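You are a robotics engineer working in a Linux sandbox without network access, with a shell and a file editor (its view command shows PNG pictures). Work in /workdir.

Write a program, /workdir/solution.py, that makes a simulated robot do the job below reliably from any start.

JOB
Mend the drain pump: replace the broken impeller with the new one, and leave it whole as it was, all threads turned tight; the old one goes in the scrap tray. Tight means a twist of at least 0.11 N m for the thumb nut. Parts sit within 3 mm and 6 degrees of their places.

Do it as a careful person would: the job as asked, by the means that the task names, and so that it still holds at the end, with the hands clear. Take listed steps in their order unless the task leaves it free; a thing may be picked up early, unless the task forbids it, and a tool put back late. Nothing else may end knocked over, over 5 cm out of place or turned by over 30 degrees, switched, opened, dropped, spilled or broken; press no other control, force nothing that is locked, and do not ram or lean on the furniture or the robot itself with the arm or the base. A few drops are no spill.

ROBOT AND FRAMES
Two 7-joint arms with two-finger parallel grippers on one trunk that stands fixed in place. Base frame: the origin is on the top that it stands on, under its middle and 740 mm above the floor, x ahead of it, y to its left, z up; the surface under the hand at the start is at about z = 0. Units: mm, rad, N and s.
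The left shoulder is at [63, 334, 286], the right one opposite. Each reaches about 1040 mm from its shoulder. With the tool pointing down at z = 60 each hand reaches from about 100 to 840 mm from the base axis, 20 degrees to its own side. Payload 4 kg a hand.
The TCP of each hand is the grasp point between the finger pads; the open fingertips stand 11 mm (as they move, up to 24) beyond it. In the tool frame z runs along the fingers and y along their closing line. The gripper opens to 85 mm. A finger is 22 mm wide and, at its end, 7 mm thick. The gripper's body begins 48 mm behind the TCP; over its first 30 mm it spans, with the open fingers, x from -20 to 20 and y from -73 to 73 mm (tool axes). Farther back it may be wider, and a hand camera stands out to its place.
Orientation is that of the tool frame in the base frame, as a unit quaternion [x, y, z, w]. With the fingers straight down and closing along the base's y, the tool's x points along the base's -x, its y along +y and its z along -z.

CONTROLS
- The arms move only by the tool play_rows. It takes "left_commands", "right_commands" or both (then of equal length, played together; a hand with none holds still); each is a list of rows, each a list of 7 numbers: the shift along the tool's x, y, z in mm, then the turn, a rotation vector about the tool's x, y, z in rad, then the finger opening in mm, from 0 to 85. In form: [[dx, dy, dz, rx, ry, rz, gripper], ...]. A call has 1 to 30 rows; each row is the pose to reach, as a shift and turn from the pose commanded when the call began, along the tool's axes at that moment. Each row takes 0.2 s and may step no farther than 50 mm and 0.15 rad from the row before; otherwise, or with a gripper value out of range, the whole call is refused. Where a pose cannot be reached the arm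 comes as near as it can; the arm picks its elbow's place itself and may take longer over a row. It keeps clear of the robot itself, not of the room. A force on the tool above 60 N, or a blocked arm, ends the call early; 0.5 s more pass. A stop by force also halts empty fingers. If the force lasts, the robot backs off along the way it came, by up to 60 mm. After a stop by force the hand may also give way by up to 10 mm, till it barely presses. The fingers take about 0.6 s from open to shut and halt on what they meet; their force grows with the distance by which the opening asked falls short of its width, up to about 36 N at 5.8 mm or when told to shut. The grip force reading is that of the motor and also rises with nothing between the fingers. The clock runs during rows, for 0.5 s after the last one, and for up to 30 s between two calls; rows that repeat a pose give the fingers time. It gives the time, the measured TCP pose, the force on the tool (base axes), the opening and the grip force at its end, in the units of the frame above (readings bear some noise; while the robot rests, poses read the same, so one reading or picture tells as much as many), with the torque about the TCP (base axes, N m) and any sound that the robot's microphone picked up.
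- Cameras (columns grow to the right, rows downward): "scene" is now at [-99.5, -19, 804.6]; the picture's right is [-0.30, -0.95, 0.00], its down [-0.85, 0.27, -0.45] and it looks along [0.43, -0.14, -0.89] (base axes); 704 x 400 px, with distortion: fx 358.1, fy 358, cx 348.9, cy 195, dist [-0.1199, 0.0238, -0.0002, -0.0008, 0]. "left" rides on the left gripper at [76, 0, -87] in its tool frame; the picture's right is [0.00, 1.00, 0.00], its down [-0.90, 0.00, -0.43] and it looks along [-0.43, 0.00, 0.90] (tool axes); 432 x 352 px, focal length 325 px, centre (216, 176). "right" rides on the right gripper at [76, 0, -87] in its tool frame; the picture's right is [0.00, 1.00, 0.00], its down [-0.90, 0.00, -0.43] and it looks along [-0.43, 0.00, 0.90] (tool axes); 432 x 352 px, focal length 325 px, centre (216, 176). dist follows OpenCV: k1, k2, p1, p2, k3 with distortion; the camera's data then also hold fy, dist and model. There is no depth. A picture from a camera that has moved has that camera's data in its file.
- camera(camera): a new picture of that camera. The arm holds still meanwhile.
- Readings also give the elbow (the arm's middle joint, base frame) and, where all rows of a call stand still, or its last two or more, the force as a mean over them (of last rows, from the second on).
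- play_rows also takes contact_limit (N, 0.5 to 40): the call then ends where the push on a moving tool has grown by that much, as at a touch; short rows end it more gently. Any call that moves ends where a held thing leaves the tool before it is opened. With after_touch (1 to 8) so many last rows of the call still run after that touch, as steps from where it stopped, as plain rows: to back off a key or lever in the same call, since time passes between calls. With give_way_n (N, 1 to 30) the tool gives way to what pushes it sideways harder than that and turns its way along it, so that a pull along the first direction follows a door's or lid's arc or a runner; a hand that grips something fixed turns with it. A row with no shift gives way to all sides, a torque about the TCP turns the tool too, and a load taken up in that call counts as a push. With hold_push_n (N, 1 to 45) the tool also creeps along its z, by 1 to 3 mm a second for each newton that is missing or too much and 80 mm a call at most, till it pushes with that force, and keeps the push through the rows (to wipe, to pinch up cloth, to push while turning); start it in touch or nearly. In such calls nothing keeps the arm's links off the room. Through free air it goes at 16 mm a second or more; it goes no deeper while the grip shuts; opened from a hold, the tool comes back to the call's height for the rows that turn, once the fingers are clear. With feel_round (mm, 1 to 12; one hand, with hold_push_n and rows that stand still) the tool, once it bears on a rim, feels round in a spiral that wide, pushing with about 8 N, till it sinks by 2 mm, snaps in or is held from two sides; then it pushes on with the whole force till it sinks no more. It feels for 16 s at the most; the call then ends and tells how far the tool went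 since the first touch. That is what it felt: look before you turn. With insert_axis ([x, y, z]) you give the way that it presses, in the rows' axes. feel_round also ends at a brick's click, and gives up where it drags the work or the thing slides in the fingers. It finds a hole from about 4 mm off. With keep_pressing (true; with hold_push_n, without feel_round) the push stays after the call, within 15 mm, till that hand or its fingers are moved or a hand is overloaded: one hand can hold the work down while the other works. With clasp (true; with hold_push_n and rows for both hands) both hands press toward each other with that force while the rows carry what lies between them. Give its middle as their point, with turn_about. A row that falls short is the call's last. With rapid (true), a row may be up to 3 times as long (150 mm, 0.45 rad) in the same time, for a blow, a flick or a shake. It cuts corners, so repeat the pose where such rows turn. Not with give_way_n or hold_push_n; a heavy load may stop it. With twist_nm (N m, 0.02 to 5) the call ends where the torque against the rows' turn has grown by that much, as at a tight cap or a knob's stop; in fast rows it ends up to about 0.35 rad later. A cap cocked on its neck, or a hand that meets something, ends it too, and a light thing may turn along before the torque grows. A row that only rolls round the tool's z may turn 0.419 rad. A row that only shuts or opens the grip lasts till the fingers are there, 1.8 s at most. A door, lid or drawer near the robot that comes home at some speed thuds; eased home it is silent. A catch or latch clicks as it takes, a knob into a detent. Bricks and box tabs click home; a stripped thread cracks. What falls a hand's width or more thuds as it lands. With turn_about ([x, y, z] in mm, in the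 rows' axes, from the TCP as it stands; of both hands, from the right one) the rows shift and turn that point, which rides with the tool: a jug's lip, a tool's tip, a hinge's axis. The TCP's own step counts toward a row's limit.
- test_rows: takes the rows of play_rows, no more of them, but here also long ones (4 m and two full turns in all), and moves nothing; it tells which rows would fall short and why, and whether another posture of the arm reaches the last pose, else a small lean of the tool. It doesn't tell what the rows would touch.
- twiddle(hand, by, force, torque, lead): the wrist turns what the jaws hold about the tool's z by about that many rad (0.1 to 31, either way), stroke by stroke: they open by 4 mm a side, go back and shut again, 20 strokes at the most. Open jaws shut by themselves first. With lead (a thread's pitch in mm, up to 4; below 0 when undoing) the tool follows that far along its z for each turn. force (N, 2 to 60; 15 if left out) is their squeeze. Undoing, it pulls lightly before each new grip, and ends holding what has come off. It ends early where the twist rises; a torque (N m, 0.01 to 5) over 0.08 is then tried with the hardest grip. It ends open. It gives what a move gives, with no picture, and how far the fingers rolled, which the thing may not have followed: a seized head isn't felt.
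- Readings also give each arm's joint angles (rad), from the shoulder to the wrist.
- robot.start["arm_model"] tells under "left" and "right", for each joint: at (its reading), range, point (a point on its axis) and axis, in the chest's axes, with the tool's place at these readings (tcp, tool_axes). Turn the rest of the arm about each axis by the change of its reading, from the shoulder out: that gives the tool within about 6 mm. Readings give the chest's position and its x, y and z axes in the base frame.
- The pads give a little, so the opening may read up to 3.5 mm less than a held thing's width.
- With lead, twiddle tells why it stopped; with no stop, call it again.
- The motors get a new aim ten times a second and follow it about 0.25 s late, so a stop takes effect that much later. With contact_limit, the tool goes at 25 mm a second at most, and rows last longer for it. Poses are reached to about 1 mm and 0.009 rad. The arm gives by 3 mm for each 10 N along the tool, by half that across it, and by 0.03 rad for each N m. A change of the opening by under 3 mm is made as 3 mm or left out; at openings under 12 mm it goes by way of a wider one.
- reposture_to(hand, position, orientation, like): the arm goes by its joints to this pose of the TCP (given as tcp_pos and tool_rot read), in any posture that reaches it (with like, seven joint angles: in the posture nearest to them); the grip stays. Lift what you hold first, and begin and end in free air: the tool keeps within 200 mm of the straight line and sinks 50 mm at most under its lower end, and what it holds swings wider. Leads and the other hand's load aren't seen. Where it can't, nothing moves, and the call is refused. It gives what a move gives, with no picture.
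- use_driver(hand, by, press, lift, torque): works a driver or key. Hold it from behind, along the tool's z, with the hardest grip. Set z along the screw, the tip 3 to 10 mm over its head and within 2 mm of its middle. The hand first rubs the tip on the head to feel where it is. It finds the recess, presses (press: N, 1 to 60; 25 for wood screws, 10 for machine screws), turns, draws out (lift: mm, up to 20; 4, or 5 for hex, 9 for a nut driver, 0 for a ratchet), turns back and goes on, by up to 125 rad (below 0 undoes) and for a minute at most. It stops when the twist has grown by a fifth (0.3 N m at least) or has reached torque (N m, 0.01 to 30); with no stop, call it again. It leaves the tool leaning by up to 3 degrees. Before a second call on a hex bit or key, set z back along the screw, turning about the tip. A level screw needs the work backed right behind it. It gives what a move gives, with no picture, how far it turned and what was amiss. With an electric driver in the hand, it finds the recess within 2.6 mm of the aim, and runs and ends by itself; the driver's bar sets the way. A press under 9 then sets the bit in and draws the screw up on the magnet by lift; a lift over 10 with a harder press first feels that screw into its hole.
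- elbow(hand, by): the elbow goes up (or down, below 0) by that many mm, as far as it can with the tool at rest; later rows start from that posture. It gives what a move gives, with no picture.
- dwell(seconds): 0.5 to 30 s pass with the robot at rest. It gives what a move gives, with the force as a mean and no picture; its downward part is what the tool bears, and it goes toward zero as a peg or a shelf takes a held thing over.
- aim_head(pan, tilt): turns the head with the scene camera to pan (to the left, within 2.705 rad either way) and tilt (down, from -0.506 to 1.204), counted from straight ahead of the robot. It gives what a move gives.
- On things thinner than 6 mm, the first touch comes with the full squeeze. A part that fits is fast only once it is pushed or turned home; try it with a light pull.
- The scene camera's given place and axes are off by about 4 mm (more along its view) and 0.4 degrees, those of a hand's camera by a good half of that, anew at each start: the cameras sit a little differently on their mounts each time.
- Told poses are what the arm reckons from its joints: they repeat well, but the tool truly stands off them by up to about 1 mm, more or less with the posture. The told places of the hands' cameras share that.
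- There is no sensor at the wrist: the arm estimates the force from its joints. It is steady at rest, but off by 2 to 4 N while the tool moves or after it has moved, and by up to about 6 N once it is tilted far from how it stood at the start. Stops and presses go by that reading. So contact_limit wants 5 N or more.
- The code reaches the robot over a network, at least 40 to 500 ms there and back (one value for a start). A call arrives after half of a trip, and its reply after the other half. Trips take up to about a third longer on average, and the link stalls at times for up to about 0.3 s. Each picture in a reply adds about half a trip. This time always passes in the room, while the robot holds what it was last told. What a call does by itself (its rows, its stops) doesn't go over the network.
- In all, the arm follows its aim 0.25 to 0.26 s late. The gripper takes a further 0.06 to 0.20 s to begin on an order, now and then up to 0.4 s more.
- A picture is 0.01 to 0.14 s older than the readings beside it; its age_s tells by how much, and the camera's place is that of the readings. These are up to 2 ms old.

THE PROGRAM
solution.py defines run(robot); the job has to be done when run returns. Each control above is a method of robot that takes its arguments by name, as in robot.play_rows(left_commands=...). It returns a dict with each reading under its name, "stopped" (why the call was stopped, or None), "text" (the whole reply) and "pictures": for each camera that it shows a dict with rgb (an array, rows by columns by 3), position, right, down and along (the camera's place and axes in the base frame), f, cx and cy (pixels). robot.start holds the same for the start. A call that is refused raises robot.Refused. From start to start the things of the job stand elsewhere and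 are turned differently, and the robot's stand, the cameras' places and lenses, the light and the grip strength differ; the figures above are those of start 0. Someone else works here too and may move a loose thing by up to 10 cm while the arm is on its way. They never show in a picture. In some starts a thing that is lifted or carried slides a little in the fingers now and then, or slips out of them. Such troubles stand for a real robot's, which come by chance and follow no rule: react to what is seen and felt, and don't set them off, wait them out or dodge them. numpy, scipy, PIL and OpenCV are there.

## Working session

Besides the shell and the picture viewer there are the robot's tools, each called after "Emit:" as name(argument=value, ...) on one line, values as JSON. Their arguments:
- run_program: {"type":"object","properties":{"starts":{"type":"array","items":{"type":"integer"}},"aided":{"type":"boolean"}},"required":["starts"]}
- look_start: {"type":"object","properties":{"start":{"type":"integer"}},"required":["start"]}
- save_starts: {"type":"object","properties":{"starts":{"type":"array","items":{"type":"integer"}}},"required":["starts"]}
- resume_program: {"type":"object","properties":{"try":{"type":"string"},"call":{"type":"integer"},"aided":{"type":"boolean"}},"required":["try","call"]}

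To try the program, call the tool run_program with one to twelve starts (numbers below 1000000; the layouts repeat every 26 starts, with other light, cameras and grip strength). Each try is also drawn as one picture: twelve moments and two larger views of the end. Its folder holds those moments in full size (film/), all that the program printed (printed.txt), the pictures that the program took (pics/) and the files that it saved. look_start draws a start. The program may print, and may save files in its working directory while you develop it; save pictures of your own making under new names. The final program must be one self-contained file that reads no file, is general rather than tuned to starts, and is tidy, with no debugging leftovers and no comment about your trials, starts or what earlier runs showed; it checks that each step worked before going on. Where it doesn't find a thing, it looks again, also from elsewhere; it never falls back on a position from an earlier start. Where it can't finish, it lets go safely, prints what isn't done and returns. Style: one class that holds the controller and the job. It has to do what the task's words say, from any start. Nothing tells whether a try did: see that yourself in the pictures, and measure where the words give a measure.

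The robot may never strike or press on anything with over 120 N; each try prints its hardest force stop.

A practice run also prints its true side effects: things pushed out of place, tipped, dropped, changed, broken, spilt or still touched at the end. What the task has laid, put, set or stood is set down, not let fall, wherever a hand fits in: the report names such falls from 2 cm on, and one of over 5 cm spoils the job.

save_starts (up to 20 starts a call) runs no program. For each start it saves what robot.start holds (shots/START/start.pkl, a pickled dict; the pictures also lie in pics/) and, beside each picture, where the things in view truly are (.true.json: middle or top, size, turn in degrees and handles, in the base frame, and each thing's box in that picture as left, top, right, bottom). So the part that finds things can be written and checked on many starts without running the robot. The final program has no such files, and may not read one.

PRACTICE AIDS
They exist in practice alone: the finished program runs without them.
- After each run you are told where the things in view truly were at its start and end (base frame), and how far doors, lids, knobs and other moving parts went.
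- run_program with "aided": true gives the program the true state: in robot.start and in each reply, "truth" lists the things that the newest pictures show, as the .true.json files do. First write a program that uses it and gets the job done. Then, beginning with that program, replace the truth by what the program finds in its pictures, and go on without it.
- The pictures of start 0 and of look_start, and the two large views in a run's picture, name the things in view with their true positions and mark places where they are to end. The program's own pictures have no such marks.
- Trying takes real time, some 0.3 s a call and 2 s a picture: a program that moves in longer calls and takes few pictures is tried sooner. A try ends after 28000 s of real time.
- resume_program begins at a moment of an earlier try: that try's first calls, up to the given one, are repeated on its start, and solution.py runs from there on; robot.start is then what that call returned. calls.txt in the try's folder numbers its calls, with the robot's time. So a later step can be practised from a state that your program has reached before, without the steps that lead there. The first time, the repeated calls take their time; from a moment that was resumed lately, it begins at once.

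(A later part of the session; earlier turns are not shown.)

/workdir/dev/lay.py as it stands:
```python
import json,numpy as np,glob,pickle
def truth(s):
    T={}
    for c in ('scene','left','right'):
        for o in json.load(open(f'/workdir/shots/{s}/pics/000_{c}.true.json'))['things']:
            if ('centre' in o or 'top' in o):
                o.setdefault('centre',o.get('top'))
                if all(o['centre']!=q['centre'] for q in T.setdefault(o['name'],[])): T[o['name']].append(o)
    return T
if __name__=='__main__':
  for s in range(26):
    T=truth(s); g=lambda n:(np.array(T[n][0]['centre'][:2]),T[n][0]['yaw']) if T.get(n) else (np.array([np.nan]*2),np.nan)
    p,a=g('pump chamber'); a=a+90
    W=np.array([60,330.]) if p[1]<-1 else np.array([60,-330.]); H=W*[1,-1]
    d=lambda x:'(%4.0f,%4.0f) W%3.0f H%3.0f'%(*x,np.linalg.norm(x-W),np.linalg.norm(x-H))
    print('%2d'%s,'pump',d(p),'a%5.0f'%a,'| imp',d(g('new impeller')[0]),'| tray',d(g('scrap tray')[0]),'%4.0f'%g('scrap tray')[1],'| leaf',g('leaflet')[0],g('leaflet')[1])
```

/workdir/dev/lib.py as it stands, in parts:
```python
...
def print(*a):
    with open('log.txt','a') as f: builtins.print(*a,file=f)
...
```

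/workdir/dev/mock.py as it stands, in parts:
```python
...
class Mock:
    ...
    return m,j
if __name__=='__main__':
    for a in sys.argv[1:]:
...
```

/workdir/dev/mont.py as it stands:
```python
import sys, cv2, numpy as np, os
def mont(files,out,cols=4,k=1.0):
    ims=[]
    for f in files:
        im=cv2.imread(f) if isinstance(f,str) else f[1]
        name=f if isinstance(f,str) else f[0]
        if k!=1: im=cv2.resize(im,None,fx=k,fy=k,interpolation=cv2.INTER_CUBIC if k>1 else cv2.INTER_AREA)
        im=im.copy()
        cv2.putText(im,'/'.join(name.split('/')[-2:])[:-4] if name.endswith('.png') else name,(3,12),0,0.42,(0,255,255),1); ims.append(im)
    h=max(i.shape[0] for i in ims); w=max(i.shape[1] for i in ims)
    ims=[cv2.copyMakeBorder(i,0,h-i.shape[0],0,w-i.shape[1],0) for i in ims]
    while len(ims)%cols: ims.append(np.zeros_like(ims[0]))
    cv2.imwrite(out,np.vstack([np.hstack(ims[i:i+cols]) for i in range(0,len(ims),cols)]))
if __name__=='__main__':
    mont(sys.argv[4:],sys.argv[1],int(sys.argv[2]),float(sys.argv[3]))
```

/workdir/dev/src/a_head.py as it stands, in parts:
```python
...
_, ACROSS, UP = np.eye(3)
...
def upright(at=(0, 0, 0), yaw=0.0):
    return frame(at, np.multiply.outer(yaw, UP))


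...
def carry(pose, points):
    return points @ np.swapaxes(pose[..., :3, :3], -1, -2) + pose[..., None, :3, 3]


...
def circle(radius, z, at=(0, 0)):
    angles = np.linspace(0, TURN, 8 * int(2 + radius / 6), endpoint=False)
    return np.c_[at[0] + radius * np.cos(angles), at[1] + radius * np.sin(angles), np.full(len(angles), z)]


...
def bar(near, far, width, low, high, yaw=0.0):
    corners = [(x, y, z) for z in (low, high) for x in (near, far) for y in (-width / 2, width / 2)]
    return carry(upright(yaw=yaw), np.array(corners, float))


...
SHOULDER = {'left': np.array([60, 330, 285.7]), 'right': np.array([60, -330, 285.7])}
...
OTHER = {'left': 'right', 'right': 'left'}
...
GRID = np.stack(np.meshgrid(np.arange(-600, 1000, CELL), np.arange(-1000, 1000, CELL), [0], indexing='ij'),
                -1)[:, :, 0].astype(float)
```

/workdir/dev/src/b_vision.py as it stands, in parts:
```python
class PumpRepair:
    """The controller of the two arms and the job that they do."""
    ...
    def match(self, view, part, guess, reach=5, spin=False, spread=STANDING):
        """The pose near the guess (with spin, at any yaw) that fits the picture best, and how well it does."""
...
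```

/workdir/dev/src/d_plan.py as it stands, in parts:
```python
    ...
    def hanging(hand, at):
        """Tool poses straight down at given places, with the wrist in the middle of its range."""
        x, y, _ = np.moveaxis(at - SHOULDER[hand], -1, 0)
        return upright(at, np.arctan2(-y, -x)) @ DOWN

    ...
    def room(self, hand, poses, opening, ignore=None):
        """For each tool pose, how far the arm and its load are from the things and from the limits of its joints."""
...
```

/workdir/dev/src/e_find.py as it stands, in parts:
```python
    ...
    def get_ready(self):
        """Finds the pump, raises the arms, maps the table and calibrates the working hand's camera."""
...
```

```bash
cd /workdir && for s in 1 5 7 11 15 21 0 13; do echo "== $s"; grep -E "free_rolls" runs/018_start$s/log.txt | head -3 | tr -d '\n'; echo; grep -E "tighten =" runs/018_start$s/log.txt | tr -d '\n'; echo; done; grep -n -A14 "> tighten" runs/018_start21/log.txt | head -70 | cut -c1-230
```

```text
== 1
     free_rolls = [-2.28,2.33]      free_rolls = [-2.34,2.28]      free_rolls = [-0.20,2.18] 
     tighten = 4.05      tighten = 1.61      tighten = 2.04      tighten = 0.00      tighten = 0.04 
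== 5
     free_rolls = [-2.33,2.28]      free_rolls = [-2.19,0.12]      free_rolls = [-2.24,2.37] 
     tighten = 8.06      tighten = 2.02      tighten = 2.04      tighten = 0.02      tighten = 0.16 
== 7
     free_rolls = [-2.21,2.40]      free_rolls = [-2.33,2.28]      free_rolls = [-2.26,2.36] 
     tighten = 2.98      tighten = 1.87      tighten = 2.83      tighten = 0.99      tighten = 0.04      tighten = 0.04 
== 11
     free_rolls = [-2.38,2.23]      free_rolls = [-0.04,1.91]      free_rolls = [-2.81,1.80] 
     tighten = 2.74      tighten = 1.97      tighten = 1.31      tighten = 0.00      tighten = 0.35 
== 15
     free_rolls = [-2.38,2.23]      free_rolls = [-2.25,2.36]      free_rolls = [-2.21,2.40] 
     tighten = 3.16      tighten = 1.13      tighten = 1.62      tighten = 0.02      tighten = 0.49 
== 21
     free_rolls = [-2.28,2.33]      free_rolls = [-2.34,2.27]      free_rolls = [-0.12,2.17] 
     tighten = 3.14      tighten = 1.47      tighten = 1.45      tighten = 0.24      tighten = 0.04 
== 0
     free_rolls = [-2.32,2.29]      free_rolls = [-2.22,2.39]      free_rolls = [-0.89,0.20] 
     tighten = inf      tighten = 3.47      tighten = 1.61      tighten = inf      tighten = 0.00      tighten = 0.00      tighten = inf      tighten = 0.00      tighten = 0.04      tighten = inf      tighten = 0.04      tighten = 0.19 
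== 13
     free_rolls = [-2.26,2.35]      free_rolls = [-1.86,0.60]      free_rolls = [-2.14,2.47] 

509:> tighten thumb nut 3  t976 real 2418
510-      #334 t979 play r n3  (137.0 222.3 177.8 y-106.1 t0.4) F [-1.7 -1.0  1.0] Mz-0.02 w30.8 q3,7 -0.7 -0.5  
511-     go_over = (135.8 222.6 124.3 y-106.2 t0.0) 
512-      #335 camera right
513-     rec pump True (183.1 238.7 0.0 y-46.2 t0.0) true (183.0 239.0 0.0 y-46.0 t0.0) 0.72
514-      #336 t982 play r n8 cl8 (135.7 222.5 123.8 y-106.5 t0.2) F [-0.9 -0.2  1.8] Mz0.09 w30.8 q3,7 -0.6 -0.5  
515-      #337 t984 play r n1 cl8 (136.9 222.7 124.4 y-106.0 t0.5) F [-0.8 -0.4  1.4] Mz0.04 w30.8 q3,7 -0.6 -0.5  
516-     reach_for = True 
517-      #338 test right hand would fall short: row 4, 5, 6, 7, 8, 9, 10, 11, 12, 13, 14, 15, 16, 17, 18, 19, 20, 21, 22, 23, 24, 25, 26, 27, 28, 29, 30 (row 4: the arm would meet the other arm; short by 0.0 mm and 0.122 rad; ano
518-     free_rolls = [-0.20,2.17] 
519-      #340 t986 play r n1  (136.7 222.8 124.2 y-106.1 t0.3) F [-1.0 -0.3  0.9] Mz0.03 w28.1 q3,7 -0.6 -0.5  
520-      #341 t994 twid r   (136.1 222.1 123.8 y139.4 t0.3) F [-0.8 -0.9  0.3] Mz-0.01 w31.9 q3,7 0.0 -2.1  fingers rolled: 2.007 | strokes: 2
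521-      #342 test right hand would fall short: row 15, 16, 17, 18, 19, 20, 21, 22, 23, 24, 25, 26, 27, 28, 29, 30 (row 15: the arm would meet the other arm; short by 0.0 mm and 0.052 rad; another posture of the arm reaches the l
522-     free_rolls = [-2.05,0.16] 
523-      #344 t997 play r n5  (136.3 222.2 124.6 y-115.4 t0.3) F [-1.0 -0.3  0.3] Mz-0.01 w28.1 q3,7 -0.8 -0.8  
--
527:> tighten thumb nut 2  t1013 real 2526
528-      #348 t1017 play r n14  (202.7 284.5 177.7 y-121.5 t0.2) F [-0.2 -1.2 -0.2] Mz0.05 w31.5 q3,7 -0.8 -0.6  
529-     go_over = (201.2 285.3 124.3 y-121.2 t0.0) 
530-      #349 camera right
531-     rec pump True (182.8 239.1 0.0 y-45.9 t0.0) true (183.0 239.0 0.0 y-46.0 t0.0) 0.72
532-      #350 t1021 play r n8 cl8 (201.9 285.1 123.8 y-121.1 t0.5) F [-1.7  0.0  0.1] Mz-0.07 w31.5 q3,7 -0.7 -0.7  
533-     reach_for = True 
534-     free_rolls = [-2.63,1.99] 
535-      #353 t1023 play r n1  (201.6 285.2 124.3 y-120.1 t0.5) F [-1.9 -0.2 -0.4] Mz-0.05 w27.7 q3,7 -0.7 -0.6  
536-      #354 t1041 twid r   (201.5 284.7 123.8 y136.5 t0.4) F [-0.1 -0.3  0.5] Mz-0.11 w31.5 q3,7 -0.3 -2.3 STOP the twist at the wrist rose to the torque asked for fingers rolled: 1.466 | strokes: 3
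537-      #355 t1043 play r n6  (201.0 284.3 179.0 y136.5 t0.4) F [-0.7 -0.6 -0.6] Mz-0.08 w31.5 q3,7 -0.3 -2.2  
538-     tighten = 1.47 
539:> tighten thumb nut 1  t1043 real 2598
540-      #357 t1047 play r n15  (218.3 201.8 177.8 y-121.0 t0.3) F [-1.0 -0.6  1.1] Mz0.00 w31.5 q3,7 -0.8 -0.6  
541-     go_over = (217.6 203.2 124.3 y-120.9 t0.0) 
542-      #358 camera right
543-     rec pump True (183.3 238.5 0.0 y-46.2 t0.0) true (183.0 239.0 0.0 y-46.0 t0.0) 0.73
544-      #359 t1050 play r n8 cl8 (218.2 202.5 124.1 y-121.2 t0.3) F [-1.0 -0.1  0.4] Mz0.07 w31.5 q3,7 -0.7 -0.7  
545-      #360 t1052 play r n1 cl8 (218.0 201.2 122.5 y-121.2 t0.3) F [-1.2 -0.1  0.4] Mz0.04 w31.5 q3,7 -0.7 -0.7  
546-     reach_for = True 
547-     free_rolls = [-2.56,2.05] 
548-      #363 t1054 play r n1  (218.1 201.4 122.7 y-121.2 t0.3) F [-1.2 -0.2  0.6] Mz0.04 w27.7 q3,7 -0.7 -0.7  
549-      #364 t1068 twid r   (218.1 201.4 122.1 y124.9 t0.3) F [-1.1  0.2  1.0] Mz-0.01 w31.9 q3,7 -0.2 -2.3 STOP the twist at the wrist rose to the torque asked for fingers rolled: 1.449 | strokes: 3
550-      #365 t1070 play r n6  (218.4 202.0 177.4 y124.9 t0.1) F [-1.7 -0.5  1.1] Mz-0.10 w31.9 q3,7 -0.2 -2.3  
551-     tighten = 1.45 
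552:> tighten thumb nut 3  t1070 real 2649
553-      #367 t1073 play r n6  (136.0 220.9 177.8 y164.0 t0.1) F [-1.1 -0.1 -0.3] Mz-0.01 w31.9 q3,7 -0.3 -1.9  
554-     go_over = (136.0 222.4 124.3 y163.8 t0.0) 
555-      #368 camera right
556-     rec pump True (183.3 238.2 0.0 y-46.5 t0.0) true (183.0 238.0 0.0 y-46.0 t0.0) 0.72
557-      #369 t1076 play r n8 cl8 (136.5 221.7 124.1 y163.4 t0.1) F [-0.6 -0.3  2.0] Mz-0.05 w31.9 q3,7 -0.3 -1.9  
558-     reach_for = True 
559-      #370 test right hand would fall short: row 14, 15, 16, 17, 18, 19, 20, 21, 22, 23, 24, 25, 26, 27, 28, 29, 30 (row 14: the arm would meet the other arm; short by 0.0 mm and 0.14 rad; another posture of the arm reaches th
560-     free_rolls = [-1.72,0.58] 
561-      #372 t1079 play r n4  (136.4 221.8 124.5 y-115.4 t0.2) F [-2.2 -1.2  0.3] Mz-0.08 w28.1 q3,7 -1.1 -0.9  
562-      #373 t1092 twid r   (135.7 221.6 123.7 y-132.4 t0.2) F [-1.8 -1.2  1.3] Mz0.00 w31.9 q3,7 -1.0 -1.1 STOP the twist at the wrist rose to the torque asked for fingers rolled: 0.244 | strokes: 2
563-      #374 t1094 play r n6  (135.9 221.3 178.9 y-132.4 t0.2) F [-1.3 -0.4  0.1] Mz-0.02 w31.9 q3,7 -1.0 -1.1  
564-     tighten = 0.24 
565:> tighten thumb nut 2  t1094 real 2692
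566-      #376 t1096 play r n5  (202.5 283.5 178.1 y-121.8 t0.3) F [-1.4  0.4  0.5] Mz-0.02 w31.9 q3,7 -1.0 -0.7  
567-     go_over = (201.7 284.7 124.3 y-121.5 t0.0) 
568-      #377 camera right
569-     rec pump True (183.4 238.2 0.0 y-46.0 t0.0) true (183.0 238.0 0.0 y-46.0 t0.0) 0.73
570-      #378 t1100 play r n8 cl8 (202.1 284.4 123.5 y-120.8 t0.0) F [-1.3  0.5 -0.2] Mz0.09 w31.5 q3,7 -1.0 -0.7  
571-     reach_for = True 
572-     free_rolls = [-2.62,1.99] 
573-      #381 t1102 play r n1  (202.0 284.5 124.2 y-120.3 t0.0) F [-1.3  0.6 -0.5] Mz0.10 w27.7 q3,7 -1.0 -0.7  
574-      #382 t1114 twid r   (201.8 284.7 124.1 y-128.0 t0.2) F [-0.7 -1.0  0.9] Mz-0.03 w31.9 q3,7 -0.9 -0.8 STOP the twist at the wrist rose to the torque asked for fingers rolled: 0.035 | strokes: 2
575-      #383 t1116 play r n6  (201.0 284.9 179.2 y-127.9 t0.2) F [-1.0 -0.1  0.4] Mz-0.08 w31.9 q3,7 -0.9 -0.8  
576-     tighten = 0.04 
577-> withdraw   t1116 real 2734
578-      #384 t1118 play r n2 cl15 (201.6 284.4 219.5 y-128.0 t0.2) F [-2.5  0.9  0.3] Mz0.02 w31.9 q3,7 -1.0 -0.8  
579-END t1118 calls 384 pics 60 real 2737
```

```bash
cd /workdir && grep -n -B14 -A26 "> recover" runs/018_start1/log.txt | cut -c1-200; cat runs/018_start1/printed.txt
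```

```text
306-     rise_of = -0.20 0.56
307-     inspect = -0.20 
308-> pick pump chamber  t647 real 1494
309-      #213 t652 play r n11  (113.3 -77.9 258.8 y-105.0 t0.2) F [-4.5 -0.5 -1.3] Mz0.05 w67.6 q3,7 -0.5 -0.0  
310-      #214 t655 play r n10  (279.9 -182.7 93.6 y-134.6 t0.6) F [-4.5 -1.1 -0.9] Mz0.17 w67.6 q3,7 -0.1 0.1  
311-     go_over = (281.8 -181.5 39.3 y-134.4 t0.0) 
312-      #215 camera right
313-     rec pump chamber True (282.3 -181.5 -0.0 y-89.7 t0.0) true (282.0 -182.0 0.0 y-90.0 t0.0) 0.63
314-      #216 t660 play r n8 cl8 (282.3 -181.9 38.6 y-135.0 t0.1) F [-4.0  3.9 -1.0] Mz0.19 w67.6 q3,7 -0.1 0.1  
315-      #217 t661 play r n1 cl8 (281.7 -180.3 40.2 y-134.5 t0.3) F [-2.4  2.4 -2.1] Mz0.15 w67.6 q3,7 -0.1 0.1  
316-     reach_for = True 
317-      #218 t663 play r n1  (281.6 -180.3 40.1 y-134.5 t0.3) F [-3.3 -0.9 -0.1] Mz0.22 w52.0 q3,7 -0.1 0.0  
318-     take = True 
319-      #219 t665 play r n2  (280.8 -180.9 94.2 y-134.5 t0.4) F [-4.1  0.5 -2.0] Mz0.04 w0.0 q3,7 -0.1 0.1 STOP stopped in row 2 (right hand): the held thing left the tool; the commanded pose is now
320:> recover   t665 real 1521
321-      #220 t667 play r n6  (280.2 -180.9 149.9 y-134.5 t0.5) F [-2.7 -1.0  0.2] Mz0.00 w68.4 q3,7 -0.2 0.1  
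322- > find pump chamber  t667 real 1525
323-      #222 t670 play r n4  (280.6 -181.8 198.8 y-149.9 t0.2) F [-4.9 -0.3 -2.7] Mz0.15 w85.3 q3,7 -0.1 -0.1  
324-     go_over = (281.1 -182.0 200.0 y-150.0 t0.0) 
325-      #223 camera right
326-     rec pump chamber True (277.1 -191.0 -0.0 y-93.7 t0.0) true (277.0 -191.0 0.0 y-94.0 t0.0) 0.65
327-> pick pump chamber  t670 real 1530
328-      #225 t674 play r n5  (276.1 -190.7 93.3 y-138.9 t0.3) F [-4.6  0.8 -0.7] Mz0.22 w68.4 q3,7 -0.1 0.0  
329-     go_over = (277.1 -191.0 39.3 y-138.7 t0.0) 
330-      #226 camera right
331-     rec pump chamber True (277.4 -190.7 -0.0 y-93.6 t0.0) true (277.0 -191.0 0.0 y-94.0 t0.0) 0.62
332-      #227 t678 play r n8 cl8 (277.5 -190.8 38.6 y-138.8 t0.3) F [-3.8  1.1 -2.0] Mz0.31 w68.4 q3,7 -0.1 0.0  
333-     reach_for = True 
334-      #228 t680 play r n1  (277.7 -190.7 38.8 y-138.8 t0.1) F [-3.3  1.1 -1.8] Mz0.29 w52.0 q3,7 -0.1 0.0  
335-     take = True 
336-      #229 t682 play r n2  (277.3 -190.5 94.1 y-138.8 t0.1) F [-4.7  1.6 -1.6] Mz0.24 w52.0 q3,7 -0.1 0.1  
337-> install pump chamber  t682 real 1550
338-      #231 t686 play r n12  (300.6 15.0 334.9 y-114.4 t0.2) F [-5.4  0.4 -1.8] Mz0.21 w52.0 q3,7 -0.4 0.1  
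339-      #232 t690 play r n11  (184.5 241.5 176.5 y-90.4 t0.3) F [-3.8 -0.2 -2.5] Mz0.12 w52.0 q3,7 -0.4 0.0  
340-     go_over = (185.2 241.2 101.2 y-90.4 t0.3) 
341-      #233 camera right
342-     hold pump chamber (-0.2 0.1 39.2 y-45.3 t0.2) at (185.1 240.5 137.3 y-45.1 t0.0) true (185.0 241.0 137.0 y-45.0 t0.0) 0.63 0.64 0.64 0.64
343-     rec pump True (184.9 240.6 -0.0 y-45.3 t0.0) true (185.0 241.0 0.0 y-45.0 t0.0) 0.75
344-      #234 t693 play r n3 cl8 (184.4 242.7 156.7 y-90.4 t0.4) F [-5.2 -2.0 -0.6] Mz0.10 w52.0 q3,7 -0.4 0.0  
345-      #235 camera right
346-     rec pump True (185.0 240.9 -0.0 y-45.2 t0.0) true (185.0 241.0 0.0 y-45.0 t0.0) 0.78
The pump chamber slipped from the fingers.
The pump is mended.
```

```bash
cd /workdir && cat > dev/holds.py <<'E'
import re,sys,glob,numpy as np
for d in sys.argv[1:]:
    ph=''
    for l in open(d+'/log.txt'):
        if l.lstrip().startswith('>') and l.split()[1] in('lay','install','discard','pick','remove'): ph=l.split()[1]
        m=re.match(r'\s+hold (.*?) \((\S+) (\S+) (\S+) y(\S+) t(\S+)\) at \((\S+) (\S+) (\S+) y(\S+) t(\S+)\) true \((\S+) (\S+) (\S+) y(\S+) t\S+\) (.*)',l)
        if m:
            g=m.groups(); v=np.array(g[1:-1],float); e=v[5:8]-v[10:13]; sc=np.array(g[-1].split(),float)
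            if np.abs(e).max()>1.6 or sc[0]<0.47 or v[4]>2 or abs(v[0])>1.5 or sc.max()>sc[0]+.05: print(d[5:],ph,g[0],'hold',v[:3],'t',v[4],'err',e.round(1),g[-1])
E
python dev/holds.py runs/018_start*; grep -c "  hold " runs/018_start*/log.txt
```

```text
018_start0 lay thumb nut 3 hold [-6.2  0.5 31.8] t 1.0 err [-1.4  1.1 -0.4] 0.09 0.57 0.10 0.10
018_start0 discard broken impeller hold [ 0.2  0.3 23.1] t 0.4 err [-0.3  0.1  0.8] 0.37 0.39 0.39 0.38
018_start0 discard broken impeller hold [ 0.2  0.3 23.1] t 0.1 err [ 0.3 -0.2  0.7] 0.37 0.39 0.39 0.39
018_start0 install new impeller hold [ 1.2  0.2 23.4] t 0.6 err [ 0.3 -0.3  1.9] 0.50 0.52 0.52 0.52
018_start0 install new impeller hold [ 1.3  0.2 23.4] t 0.5 err [-0.1 -0.6  2.2] 0.57 0.58 0.59 0.59
018_start1 lay thumb nut 2 hold [ 1.7 -0.1 29. ] t 0.4 err [0.9 0.4 0.6] 0.56 0.58 0.58 0.57
018_start1 discard broken impeller hold [ 0.1 -0.1 24.3] t 0.2 err [-0.3  5.1 11.3] 0.37 0.40 0.40 0.41
018_start1 discard broken impeller hold [ 0.1 -0.1 24.3] t 0.0 err [-1.1  3.9 11.7] 0.38 0.41 0.42 0.41
018_start1 install thumb nut 2 hold [-0.6 -0.  28. ] t 0.6 err [0.4 0.2 0. ] 0.47 0.53 0.50 0.52
018_start1 install thumb nut 2 hold [-0.6  0.  28. ] t 0.7 err [ 0.4 -0.5 -0.1] 0.43 0.46 0.50 0.49
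018_start1 install thumb nut 1 hold [ 0.1 -0.1 28.4] t 1.1 err [ 0.3 -0.2 -0.2] 0.44 0.45 0.47 0.48
018_start11 lay inlet cover hold [ 0.6  0.2 44.1] t 0.0 err [ 1.2 -0.2  1.3] 0.48 0.52 0.71 0.71
018_start11 discard broken impeller hold [-0.4  0.1 30.6] t 0.0 err [1.8 0.2 3.2] 0.17 0.39 0.39 0.39
018_start11 lay new impeller hold [-3.2  0.  27.7] t 21.9 err [-0.8  0.2  4.6] 0.60 0.63 0.62 0.62
018_start11 lay new impeller hold [-3.5  0.1 27.4] t 21.9 err [-0.6 -0.7  0.4] 0.64 0.64 0.64 0.64
018_start11 install new impeller hold [ 0.4 -0.  28.4] t 0.0 err [ 0.3 -0.1  0.6] 0.40 0.53 0.52 0.52
018_start11 install pump chamber hold [-5.1  0.5 40.3] t 7.7 err [ 1.4 -4.8 18.3] 0.22 0.39 0.41 0.19
018_start11 lay pump chamber hold [-7.6  0.3 38.6] t 16.7 err [ 3.5 -2.  14.1] 0.27 0.47 0.47 0.25
018_start11 install inlet cover hold [ 0.5  0.1 43.5] t 1.4 err [0.9 0.1 2.3] 0.47 0.51 0.69 0.69
018_start11 install thumb nut 2 hold [-0.4  0.1 28.5] t 0.1 err [ 0.1 -0.1  0.7] 0.40 0.44 0.46 0.47
018_start11 install thumb nut 1 hold [ 0.8  0.1 27.5] t 0.8 err [0.7 0.  1.6] 0.55 0.53 0.61 0.60
018_start11 install thumb nut 1 hold [ 0.9  0.1 27.5] t 0.7 err [ 1.  -0.1  1.3] 0.50 0.55 0.58 0.57
018_start13 lay inlet cover hold [-3.  -1.  43.7] t 2.0 err [-0.1  1.2 -2.6] 0.43 0.50 0.51 0.50
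018_start13 lay pump chamber hold [-0.5  0.2 39.4] t 0.7 err [-1.7  0.2  0.4] 0.60 0.61 0.61 0.55
018_start13 discard broken impeller hold [ 0.6  0.1 23.6] t 0.7 err [ 1.5 -0.2  1.4] 0.38 0.43 0.44 0.44
018_start13 discard broken impeller hold [ 0.6  0.1 23.6] t 0.9 err [ 1.3 -0.5  2.1] 0.41 0.46 0.46 0.47
018_start13 lay new impeller hold [ 3.7  0.1 26.9] t 22.2 err [-0.5  0.1  0. ] 0.57 0.59 0.59 0.44
018_start13 install new impeller hold [ 0.2  0.  23.1] t 0.5 err [ 0.8 -1.8  1.4] 0.54 0.56 0.56 0.56
018_start13 install pump chamber hold [ 0.1  0.2 38.6] t 0.0 err [-0.2 -0.3  0.8] 0.59 0.68 0.68 0.67
018_start13 install inlet cover hold [-0.4  0.6 40. ] t 0.1 err [-1.2 -0.4  0.2] 0.43 0.41 0.47 0.48
018_start13 install inlet cover hold [-0.2  0.4 40.1] t 0.7 err [-1.  -0.4  1.3] 0.44 0.45 0.50 0.51
018_start13 install inlet cover hold [-1.7 -0.8 41.3] t 2.1 err [ 0.2  1.6 -0.5] 0.42 0.48 0.51 0.49
018_start15 lay pump chamber hold [ 0.3 -0.2 39.3] t 0.0 err [1.  0.7 1.7] 0.57 0.62 0.62 0.62
018_start15 discard broken impeller hold [ 1.9 -0.5 23.1] t 0.8 err [ 3.1  0.2 10.4] 0.39 0.46 0.46 0.30
018_start15 discard broken impeller hold [ 1.6 -0.4 23.3] t 0.7 err [-1.7  1.8 11.5] 0.41 0.44 0.45 0.45
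018_start15 install new impeller hold [ 0.6 -0.5 24.4] t 0.0 err [ 1.7 -0.8  1. ] 0.53 0.53 0.52 0.52
018_start15 install pump chamber hold [-0.  -0.5 39.7] t 0.6 err [2.  0.  0.3] 0.60 0.60 0.60 0.33
018_start15 install pump chamber hold [ 0.  -0.5 39.7] t 0.8 err [ 2.1 -0.6  0. ] 0.61 0.61 0.61 0.33
018_start19 lay thumb nut 1 hold [-0.5  0.  29.3] t 0.7 err [-1.   0.7  0.5] 0.52 0.58 0.55 0.54
018_start2 lay inlet cover hold [ 0.7  0.1 39.8] t 0.0 err [-0.2  0.3  1.8] 0.70 0.71 0.72 0.49
018_start21 discard broken impeller hold [ 0.5  0.2 23.9] t 0.5 err [-0.4  4.  11.4] 0.39 0.43 0.44 0.44
018_start21 discard broken impeller hold [ 0.9  0.1 24. ] t 0.3 err [-1.6  5.5 14.5] 0.34 0.40 0.40 0.41
018_start21 install inlet cover hold [-0.7  0.1 39.8] t 0.0 err [-0.2  1.3  2.2] 0.65 0.69 0.69 0.44
018_start5 lay thumb nut 2 hold [-2.6 -0.1 30.2] t 0.5 err [-0.3 -0.1  0.2] 0.53 0.55 0.56 0.55
018_start5 discard broken impeller hold [ 1.2 -0.2 23.4] t 0.0 err [-1.1 -1.3  1.2] 0.36 0.40 0.41 0.41
018_start5 discard broken impeller hold [ 1.4 -0.1 23.4] t 0.8 err [-0.7 -1.2  1.1] 0.40 0.45 0.45 0.45
018_start5 lay new impeller hold [-0.7 -0.  25. ] t 7.6 err [-0.6 -1.1  0.4] 0.46 0.47 0.47 0.47
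018_start5 install thumb nut 1 hold [ 0.2 -0.1 28.7] t 0.5 err [-0.6 -1.2  1. ] 0.46 0.49 0.49 0.50
018_start7 discard broken impeller hold [ 0.2 -0.  23. ] t 0.4 err [-2.2  1.1 11.3] 0.45 0.48 0.50 0.51
018_start7 lay new impeller hold [ 3.  -0.1 25.6] t 15.1 err [0.7 1.1 0.3] 0.52 0.57 0.56 0.57
018_start7 install thumb nut 3 hold [ 0.1  0.  27.9] t 0.1 err [0.1 0.4 0.7] 0.45 0.49 0.49 0.50
018_start7 install thumb nut 2 hold [-0.9 -0.1 28.3] t 1.0 err [ 0.4  0.5 -0.4] 0.43 0.44 0.43 0.45
018_start7 lay thumb nut 1 hold [-1.8 -0.  27.8] t 8.1 err [ 0.5  0.3 -0.5] 0.52 0.53 0.52 0.52
018_start7 install thumb nut 1 hold [ 0.7  0.1 29. ] t 0.0 err [ 0.1  0.9 -0.4] 0.45 0.45 0.45 0.44
018_start8 lay thumb nut 2 hold [-2.  -0.2 30.9] t 0.5 err [0.7 1.4 0.3] 0.58 0.61 0.62 0.60
018_start8 lay inlet cover hold [ 0.2 -0.  40. ] t 0.5 err [1.6 1.1 0.7] 0.64 0.64 0.65 0.44
018_start8 lay pump chamber hold [-0.4  0.1 40. ] t 0.5 err [ 1.5  0.6 -0.3] 0.59 0.68 0.68 0.68
018_start8 discard broken impeller hold [ 1.6  0.3 23.9] t 0.7 err [0.2 4.4 9.3] 0.35 0.39 0.39 0.39
018_start8 discard broken impeller hold [ 1.7  0.1 24. ] t 0.4 err [-3.1  6.2 16.3] 0.42 0.47 0.47 0.47
018_start8 install new impeller hold [ 0.8  0.1 23.4] t 0.8 err [0.5 1.9 1.4] 0.54 0.55 0.55 0.55
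018_start8 install new impeller hold [ 0.8  0.1 23.4] t 0.9 err [0.6 1.8 1.2] 0.56 0.57 0.57 0.57
018_start8 install thumb nut 3 hold [-0.3 -0.  27.9] t 0.7 err [0.9 1.7 0.8] 0.52 0.54 0.56 0.57
018_start8 install thumb nut 2 hold [-0.7  0.1 28.3] t 0.7 err [1.  0.6 0.9] 0.57 0.63 0.62 0.62
018_start8 install thumb nut 2 hold [-4.5 -0.1 33.9] t 1.3 err [-2.1  0.6 -4.5] 0.46 0.53 0.54 0.56
runs/018_start0/log.txt:19
runs/018_start1/log.txt:20
runs/018_start11/log.txt:22
runs/018_start13/log.txt:16
runs/018_start15/log.txt:20
runs/018_start19/log.txt:4
runs/018_start2/log.txt:4
runs/018_start21/log.txt:19
runs/018_start5/log.txt:20
runs/018_start7/log.txt:20
runs/018_start8/log.txt:17
runs/018_start9/log.txt:2
```

```bash
cd /workdir && grep -h "  hold " runs/018_start{1,15,21}/log.txt | sed -E 's/ at .*\) / /' | cut -c1-110 | head -60; cat runs/018_start11/pics/$(ls runs/018_start11/pics | grep true | head -3 | tail -1) 2>/dev/null | head -c 1500; ls runs/018_start11/pics | head
```

```text
     hold thumb nut 1 (-0.0 -0.0 29.5 y-107.3 t0.6) 0.55 0.58 0.56 0.57
     hold thumb nut 2 (1.7 -0.1 29.0 y-103.8 t0.4) 0.56 0.58 0.58 0.57
     hold thumb nut 3 (0.6 0.0 30.4 y-165.0 t0.3) 0.50 0.53 0.52 0.52
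     hold inlet cover (-0.6 -0.1 39.9 y-45.8 t0.4) 0.73 0.71 0.70 0.47
     hold pump chamber (-0.6 0.0 39.9 y-45.4 t0.4) 0.59 0.56 0.56 0.56
     hold broken impeller (0.1 -0.1 24.3 y-60.4 t0.2) 0.37 0.40 0.40 0.41
     hold broken impeller (0.1 -0.1 24.3 y-60.2 t0.0) 0.38 0.41 0.42 0.41
     hold new impeller (0.6 -0.1 23.1 y-59.9 t0.6) 0.52 0.52 0.53 0.53
     hold new impeller (0.5 -0.1 23.1 y-60.0 t0.5) 0.54 0.54 0.54 0.54
     hold pump chamber (-0.2 0.1 39.2 y-45.3 t0.2) 0.63 0.64 0.64 0.64
     hold pump chamber (-0.1 0.1 39.2 y-45.3 t0.0) 0.64 0.64 0.64 0.64
     hold inlet cover (-1.0 -0.0 40.1 y-45.1 t0.1) 0.68 0.65 0.68 0.46
     hold inlet cover (-1.1 -0.0 40.1 y-45.1 t0.6) 0.72 0.72 0.72 0.49
     hold thumb nut 3 (-0.5 -0.0 28.3 y-165.4 t0.0) 0.56 0.58 0.58 0.56
     hold thumb nut 3 (-0.5 0.0 28.3 y-165.9 t0.2) 0.48 0.52 0.52 0.52
     hold thumb nut 2 (-0.6 -0.0 28.0 y-119.9 t0.6) 0.47 0.53 0.50 0.52
     hold thumb nut 2 (-0.6 0.0 28.0 y-119.9 t0.7) 0.43 0.46 0.50 0.49
     hold thumb nut 1 (-0.0 -0.0 28.4 y-119.8 t0.9) 0.51 0.55 0.54 0.55
     hold thumb nut 1 (0.0 -0.0 28.4 y-119.4 t1.0) 0.48 0.50 0.51 0.52
     hold thumb nut 1 (0.1 -0.1 28.4 y-119.4 t1.1) 0.44 0.45 0.47 0.48
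     hold thumb nut 1 (0.9 -0.5 29.0 y108.8 t0.0) 0.56 0.61 0.61 0.59
     hold thumb nut 2 (-0.0 -0.4 29.8 y101.2 t0.5) 0.55 0.59 0.58 0.58
     hold thumb nut 3 (1.1 -0.5 29.5 y98.9 t0.6) 0.57 0.61 0.59 0.58
     hold inlet cover (0.3 -0.3 40.4 y104.9 t0.5) 0.66 0.66 0.66 0.37
     hold pump chamber (0.3 -0.2 39.3 y135.5 t0.0) 0.57 0.62 0.62 0.62
     hold broken impeller (1.9 -0.5 23.1 y119.8 t0.8) 0.39 0.46 0.46 0.30
     hold broken impeller (1.6 -0.4 23.3 y120.3 t0.7) 0.41 0.44 0.45 0.45
     hold new impeller (0.6 -0.5 24.4 y179.8 t0.3) 0.52 0.52 0.52 0.52
     hold new impeller (0.6 -0.5 24.4 y179.9 t0.0) 0.53 0.53 0.52 0.52
     hold pump chamber (-0.0 -0.5 39.7 y135.1 t0.6) 0.60 0.60 0.60 0.33
     hold pump chamber (0.0 -0.5 39.7 y135.1 t0.8) 0.61 0.61 0.61 0.33
     hold inlet cover (-0.2 -0.4 40.9 y105.3 t0.5) 0.75 0.75 0.75 0.52
     hold inlet cover (-0.2 -0.4 40.9 y105.4 t0.4) 0.75 0.76 0.76 0.45
     hold thumb nut 3 (-0.1 -0.5 28.6 y105.1 t0.6) 0.53 0.53 0.54 0.53
     hold thumb nut 3 (-0.1 -0.5 28.6 y105.1 t0.8) 0.48 0.52 0.53 0.52
     hold thumb nut 2 (-0.4 -0.4 28.4 y105.3 t0.0) 0.58 0.60 0.61 0.59
     hold thumb nut 2 (-0.4 -0.5 28.4 y105.5 t0.0) 0.52 0.55 0.57 0.55
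     hold thumb nut 2 (-0.4 -0.5 28.4 y105.9 t0.0) 0.54 0.56 0.55 0.56
     hold thumb nut 1 (-1.0 -0.5 28.5 y105.3 t0.2) 0.52 0.54 0.52 0.50
     hold thumb nut 1 (-1.0 -0.5 28.5 y105.4 t0.5) 0.47 0.51 0.50 0.50
     hold thumb nut 1 (0.3 0.1 30.0 y-107.3 t0.7) 0.56 0.58 0.59 0.57
     hold thumb nut 2 (0.1 0.2 29.0 y-104.0 t0.7) 0.57 0.57 0.57 0.57
     hold thumb nut 3 (-0.3 0.2 29.5 y-167.7 t0.0) 0.56 0.57 0.57 0.56
     hold inlet cover (-0.8 0.1 40.5 y-75.1 t0.0) 0.72 0.71 0.71 0.49
     hold pump chamber (-0.5 0.1 39.2 y-45.5 t0.5) 0.60 0.61 0.61 0.52
     hold broken impeller (0.5 0.2 23.9 y-60.4 t0.5) 0.39 0.43 0.44 0.44
     hold broken impeller (0.9 0.1 24.0 y-60.7 t0.3) 0.34 0.40 0.40 0.41
     hold new impeller (0.2 0.1 23.8 y-120.2 t0.4) 0.51 0.52 0.52 0.53
     hold new impeller (0.3 0.1 23.8 y-120.2 t0.5) 0.56 0.58 0.58 0.58
     hold pump chamber (0.0 0.1 40.0 y-45.1 t0.3) 0.66 0.66 0.66 0.66
     hold pump chamber (0.0 0.2 40.0 y-45.1 t0.0) 0.64 0.64 0.64 0.64
     hold inlet cover (-0.6 0.1 39.8 y-59.8 t0.2) 0.64 0.68 0.68 0.46
     hold inlet cover (-0.7 0.1 39.8 y-59.8 t0.0) 0.65 0.69 0.69 0.44
     hold thumb nut 3 (-0.2 0.2 28.5 y-104.9 t0.6) 0.55 0.57 0.59 0.57
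     hold thumb nut 3 (-0.2 0.2 28.5 y-105.0 t0.8) 0.50 0.51 0.55 0.54
     hold thumb nut 2 (0.4 0.2 28.0 y-165.0 t0.7) 0.51 0.53 0.52 0.51
     hold thumb nut 2 (0.4 0.1 28.0 y-165.2 t0.9) 0.47 0.50 0.52 0.51
     hold thumb nut 1 (-0.2 0.2 28.1 y-105.0 t0.6) 0.57 0.58 0.59 0.60
     hold thumb nut 1 (-0.1 0.2 28.1 y-105.0 t0.7) 0.51 0.53 0.54 0.56
000_left.json
000_left.png
000_right.json
000_right.png
000_scene.json
000_scene.png
018_scene.json
018_scene.png
020_scene.json
020_scene.png
```

```bash
cd /workdir/dev && cat tv.py && cat > t8.py <<'E'
"""top view of where things can be laid"""
from mock import *
import mock
def picture(j,m):
    G=GRID[::2,::2]; P=G.reshape(-1,3); im=np.full(G.shape,255,np.uint8)
    im[j.table[::2,::2]]=(200,200,200); im[j.bare[::2,::2]]=(200,235,200)
    on=j.bare[::2,::2]; sp=G[on]; held=j.held; j.held=None
    for hand,ch in (j.main,2),(OTHER[j.main],0):
        e=np.minimum(*(j.room(hand,j.hanging(hand,sp+25*UP)@upright(yaw=r),46) for r in(-.8,.8)))
        v=im[on]; v[e>5,ch]=120; v[e>30,ch]=40; im[on]=v
    j.held=held
    im=cv2.resize(im,None,fx=3,fy=3,interpolation=cv2.INTER_NEAREST)
    px=lambda p:(int((p[1]+1000)/2),int((p[0]+600)/2))
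    for t in m.w.things:
        if not t.on or t is m.w.pump: cv2.circle(im,px(t.pose[:2,3]),int(t.shape.radius/2),(0,0,0),1)
    for s in [*SHOULDER.values(),np.zeros(3)]: cv2.circle(im,px(s),25,(0,0,255),2)
    cv2.polylines(im,[np.int32([px(p) for p in carry(m.leaf,bar(0,193,420,0,1))[[0,1,3,2]]])],True,(0,0,0),1)
    return np.ascontiguousarray(im[::-1,::-1][130:650,130:870])
if __name__=='__main__':
    ims=[]
    for s in map(int,sys.argv[1:]):
        m=Mock(s); j=PumpRepair(m); j.get_ready(); im=picture(j,m); cv2.putText(im,str(s)+' '+j.main,(10,30),0,1,(0,0,0),2); ims.append(im)
    while len(ims)%2: ims.append(ims[0]*0)
    cv2.imwrite('a.png',np.vstack([np.hstack(ims[i:i+2]) for i in range(0,len(ims),2)]))
E
python t8.py 2 19 11 12 20 3
```

```text
import sys,time,pickle,json,glob,numpy as np,cv2
sys.path.insert(0,'/workdir/dev')
from mont import mont
np.set_printoptions(suppress=True,precision=2,linewidth=200)
import os
src=''.join(open(f).read() for f in sorted(glob.glob('/workdir/dev/src/[a-h]_*.py')))
exec(compile(src,'sol','exec'))
def tpose(o):
    a=np.radians(o['yaw']+90); c=np.array((o.get('centre') or o['top'])[:2])
    if o['name']=='inlet cover': c=c-14.4*np.array([np.cos(a),np.sin(a)])
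    return upright((*c,o['foot_top_z'][0] if 'foot_top_z' in o else 0),a)
def tr(T,name): return [tpose(o) for o in T if o['name']==name and ('centre' in o or 'top' in o)]
def err(P,Q,period=2*np.pi): 
    period=period or 1e-9
    return np.r_[P[:3,3]-Q[:3,3],np.degrees((yaw_of(P)-yaw_of(Q)+period/2)%period-period/2)]
def draw(j,v,parts,k=2):
    im=cv2.resize(v.image[...,::-1].clip(0,255).astype(np.uint8),None,fx=k,fy=k,interpolation=cv2.INTER_CUBIC)
    for p,T in parts:
        pts,n,t,w=j.edge_marks(v,p,T,2)
        if not len(pts): continue
        uv=j.project(v,carry(T,pts)); o=t-(uv*n).sum(1)
        for q,a,b in zip(uv,o,w): cv2.circle(im,tuple(np.round(((q+.5)*k-.5)*16).astype(int)),int(7*k),(0,255,0) if abs(a)<.7 and b>.25 else (0,0,255),-1,cv2.LINE_AA,4)
    return im
```

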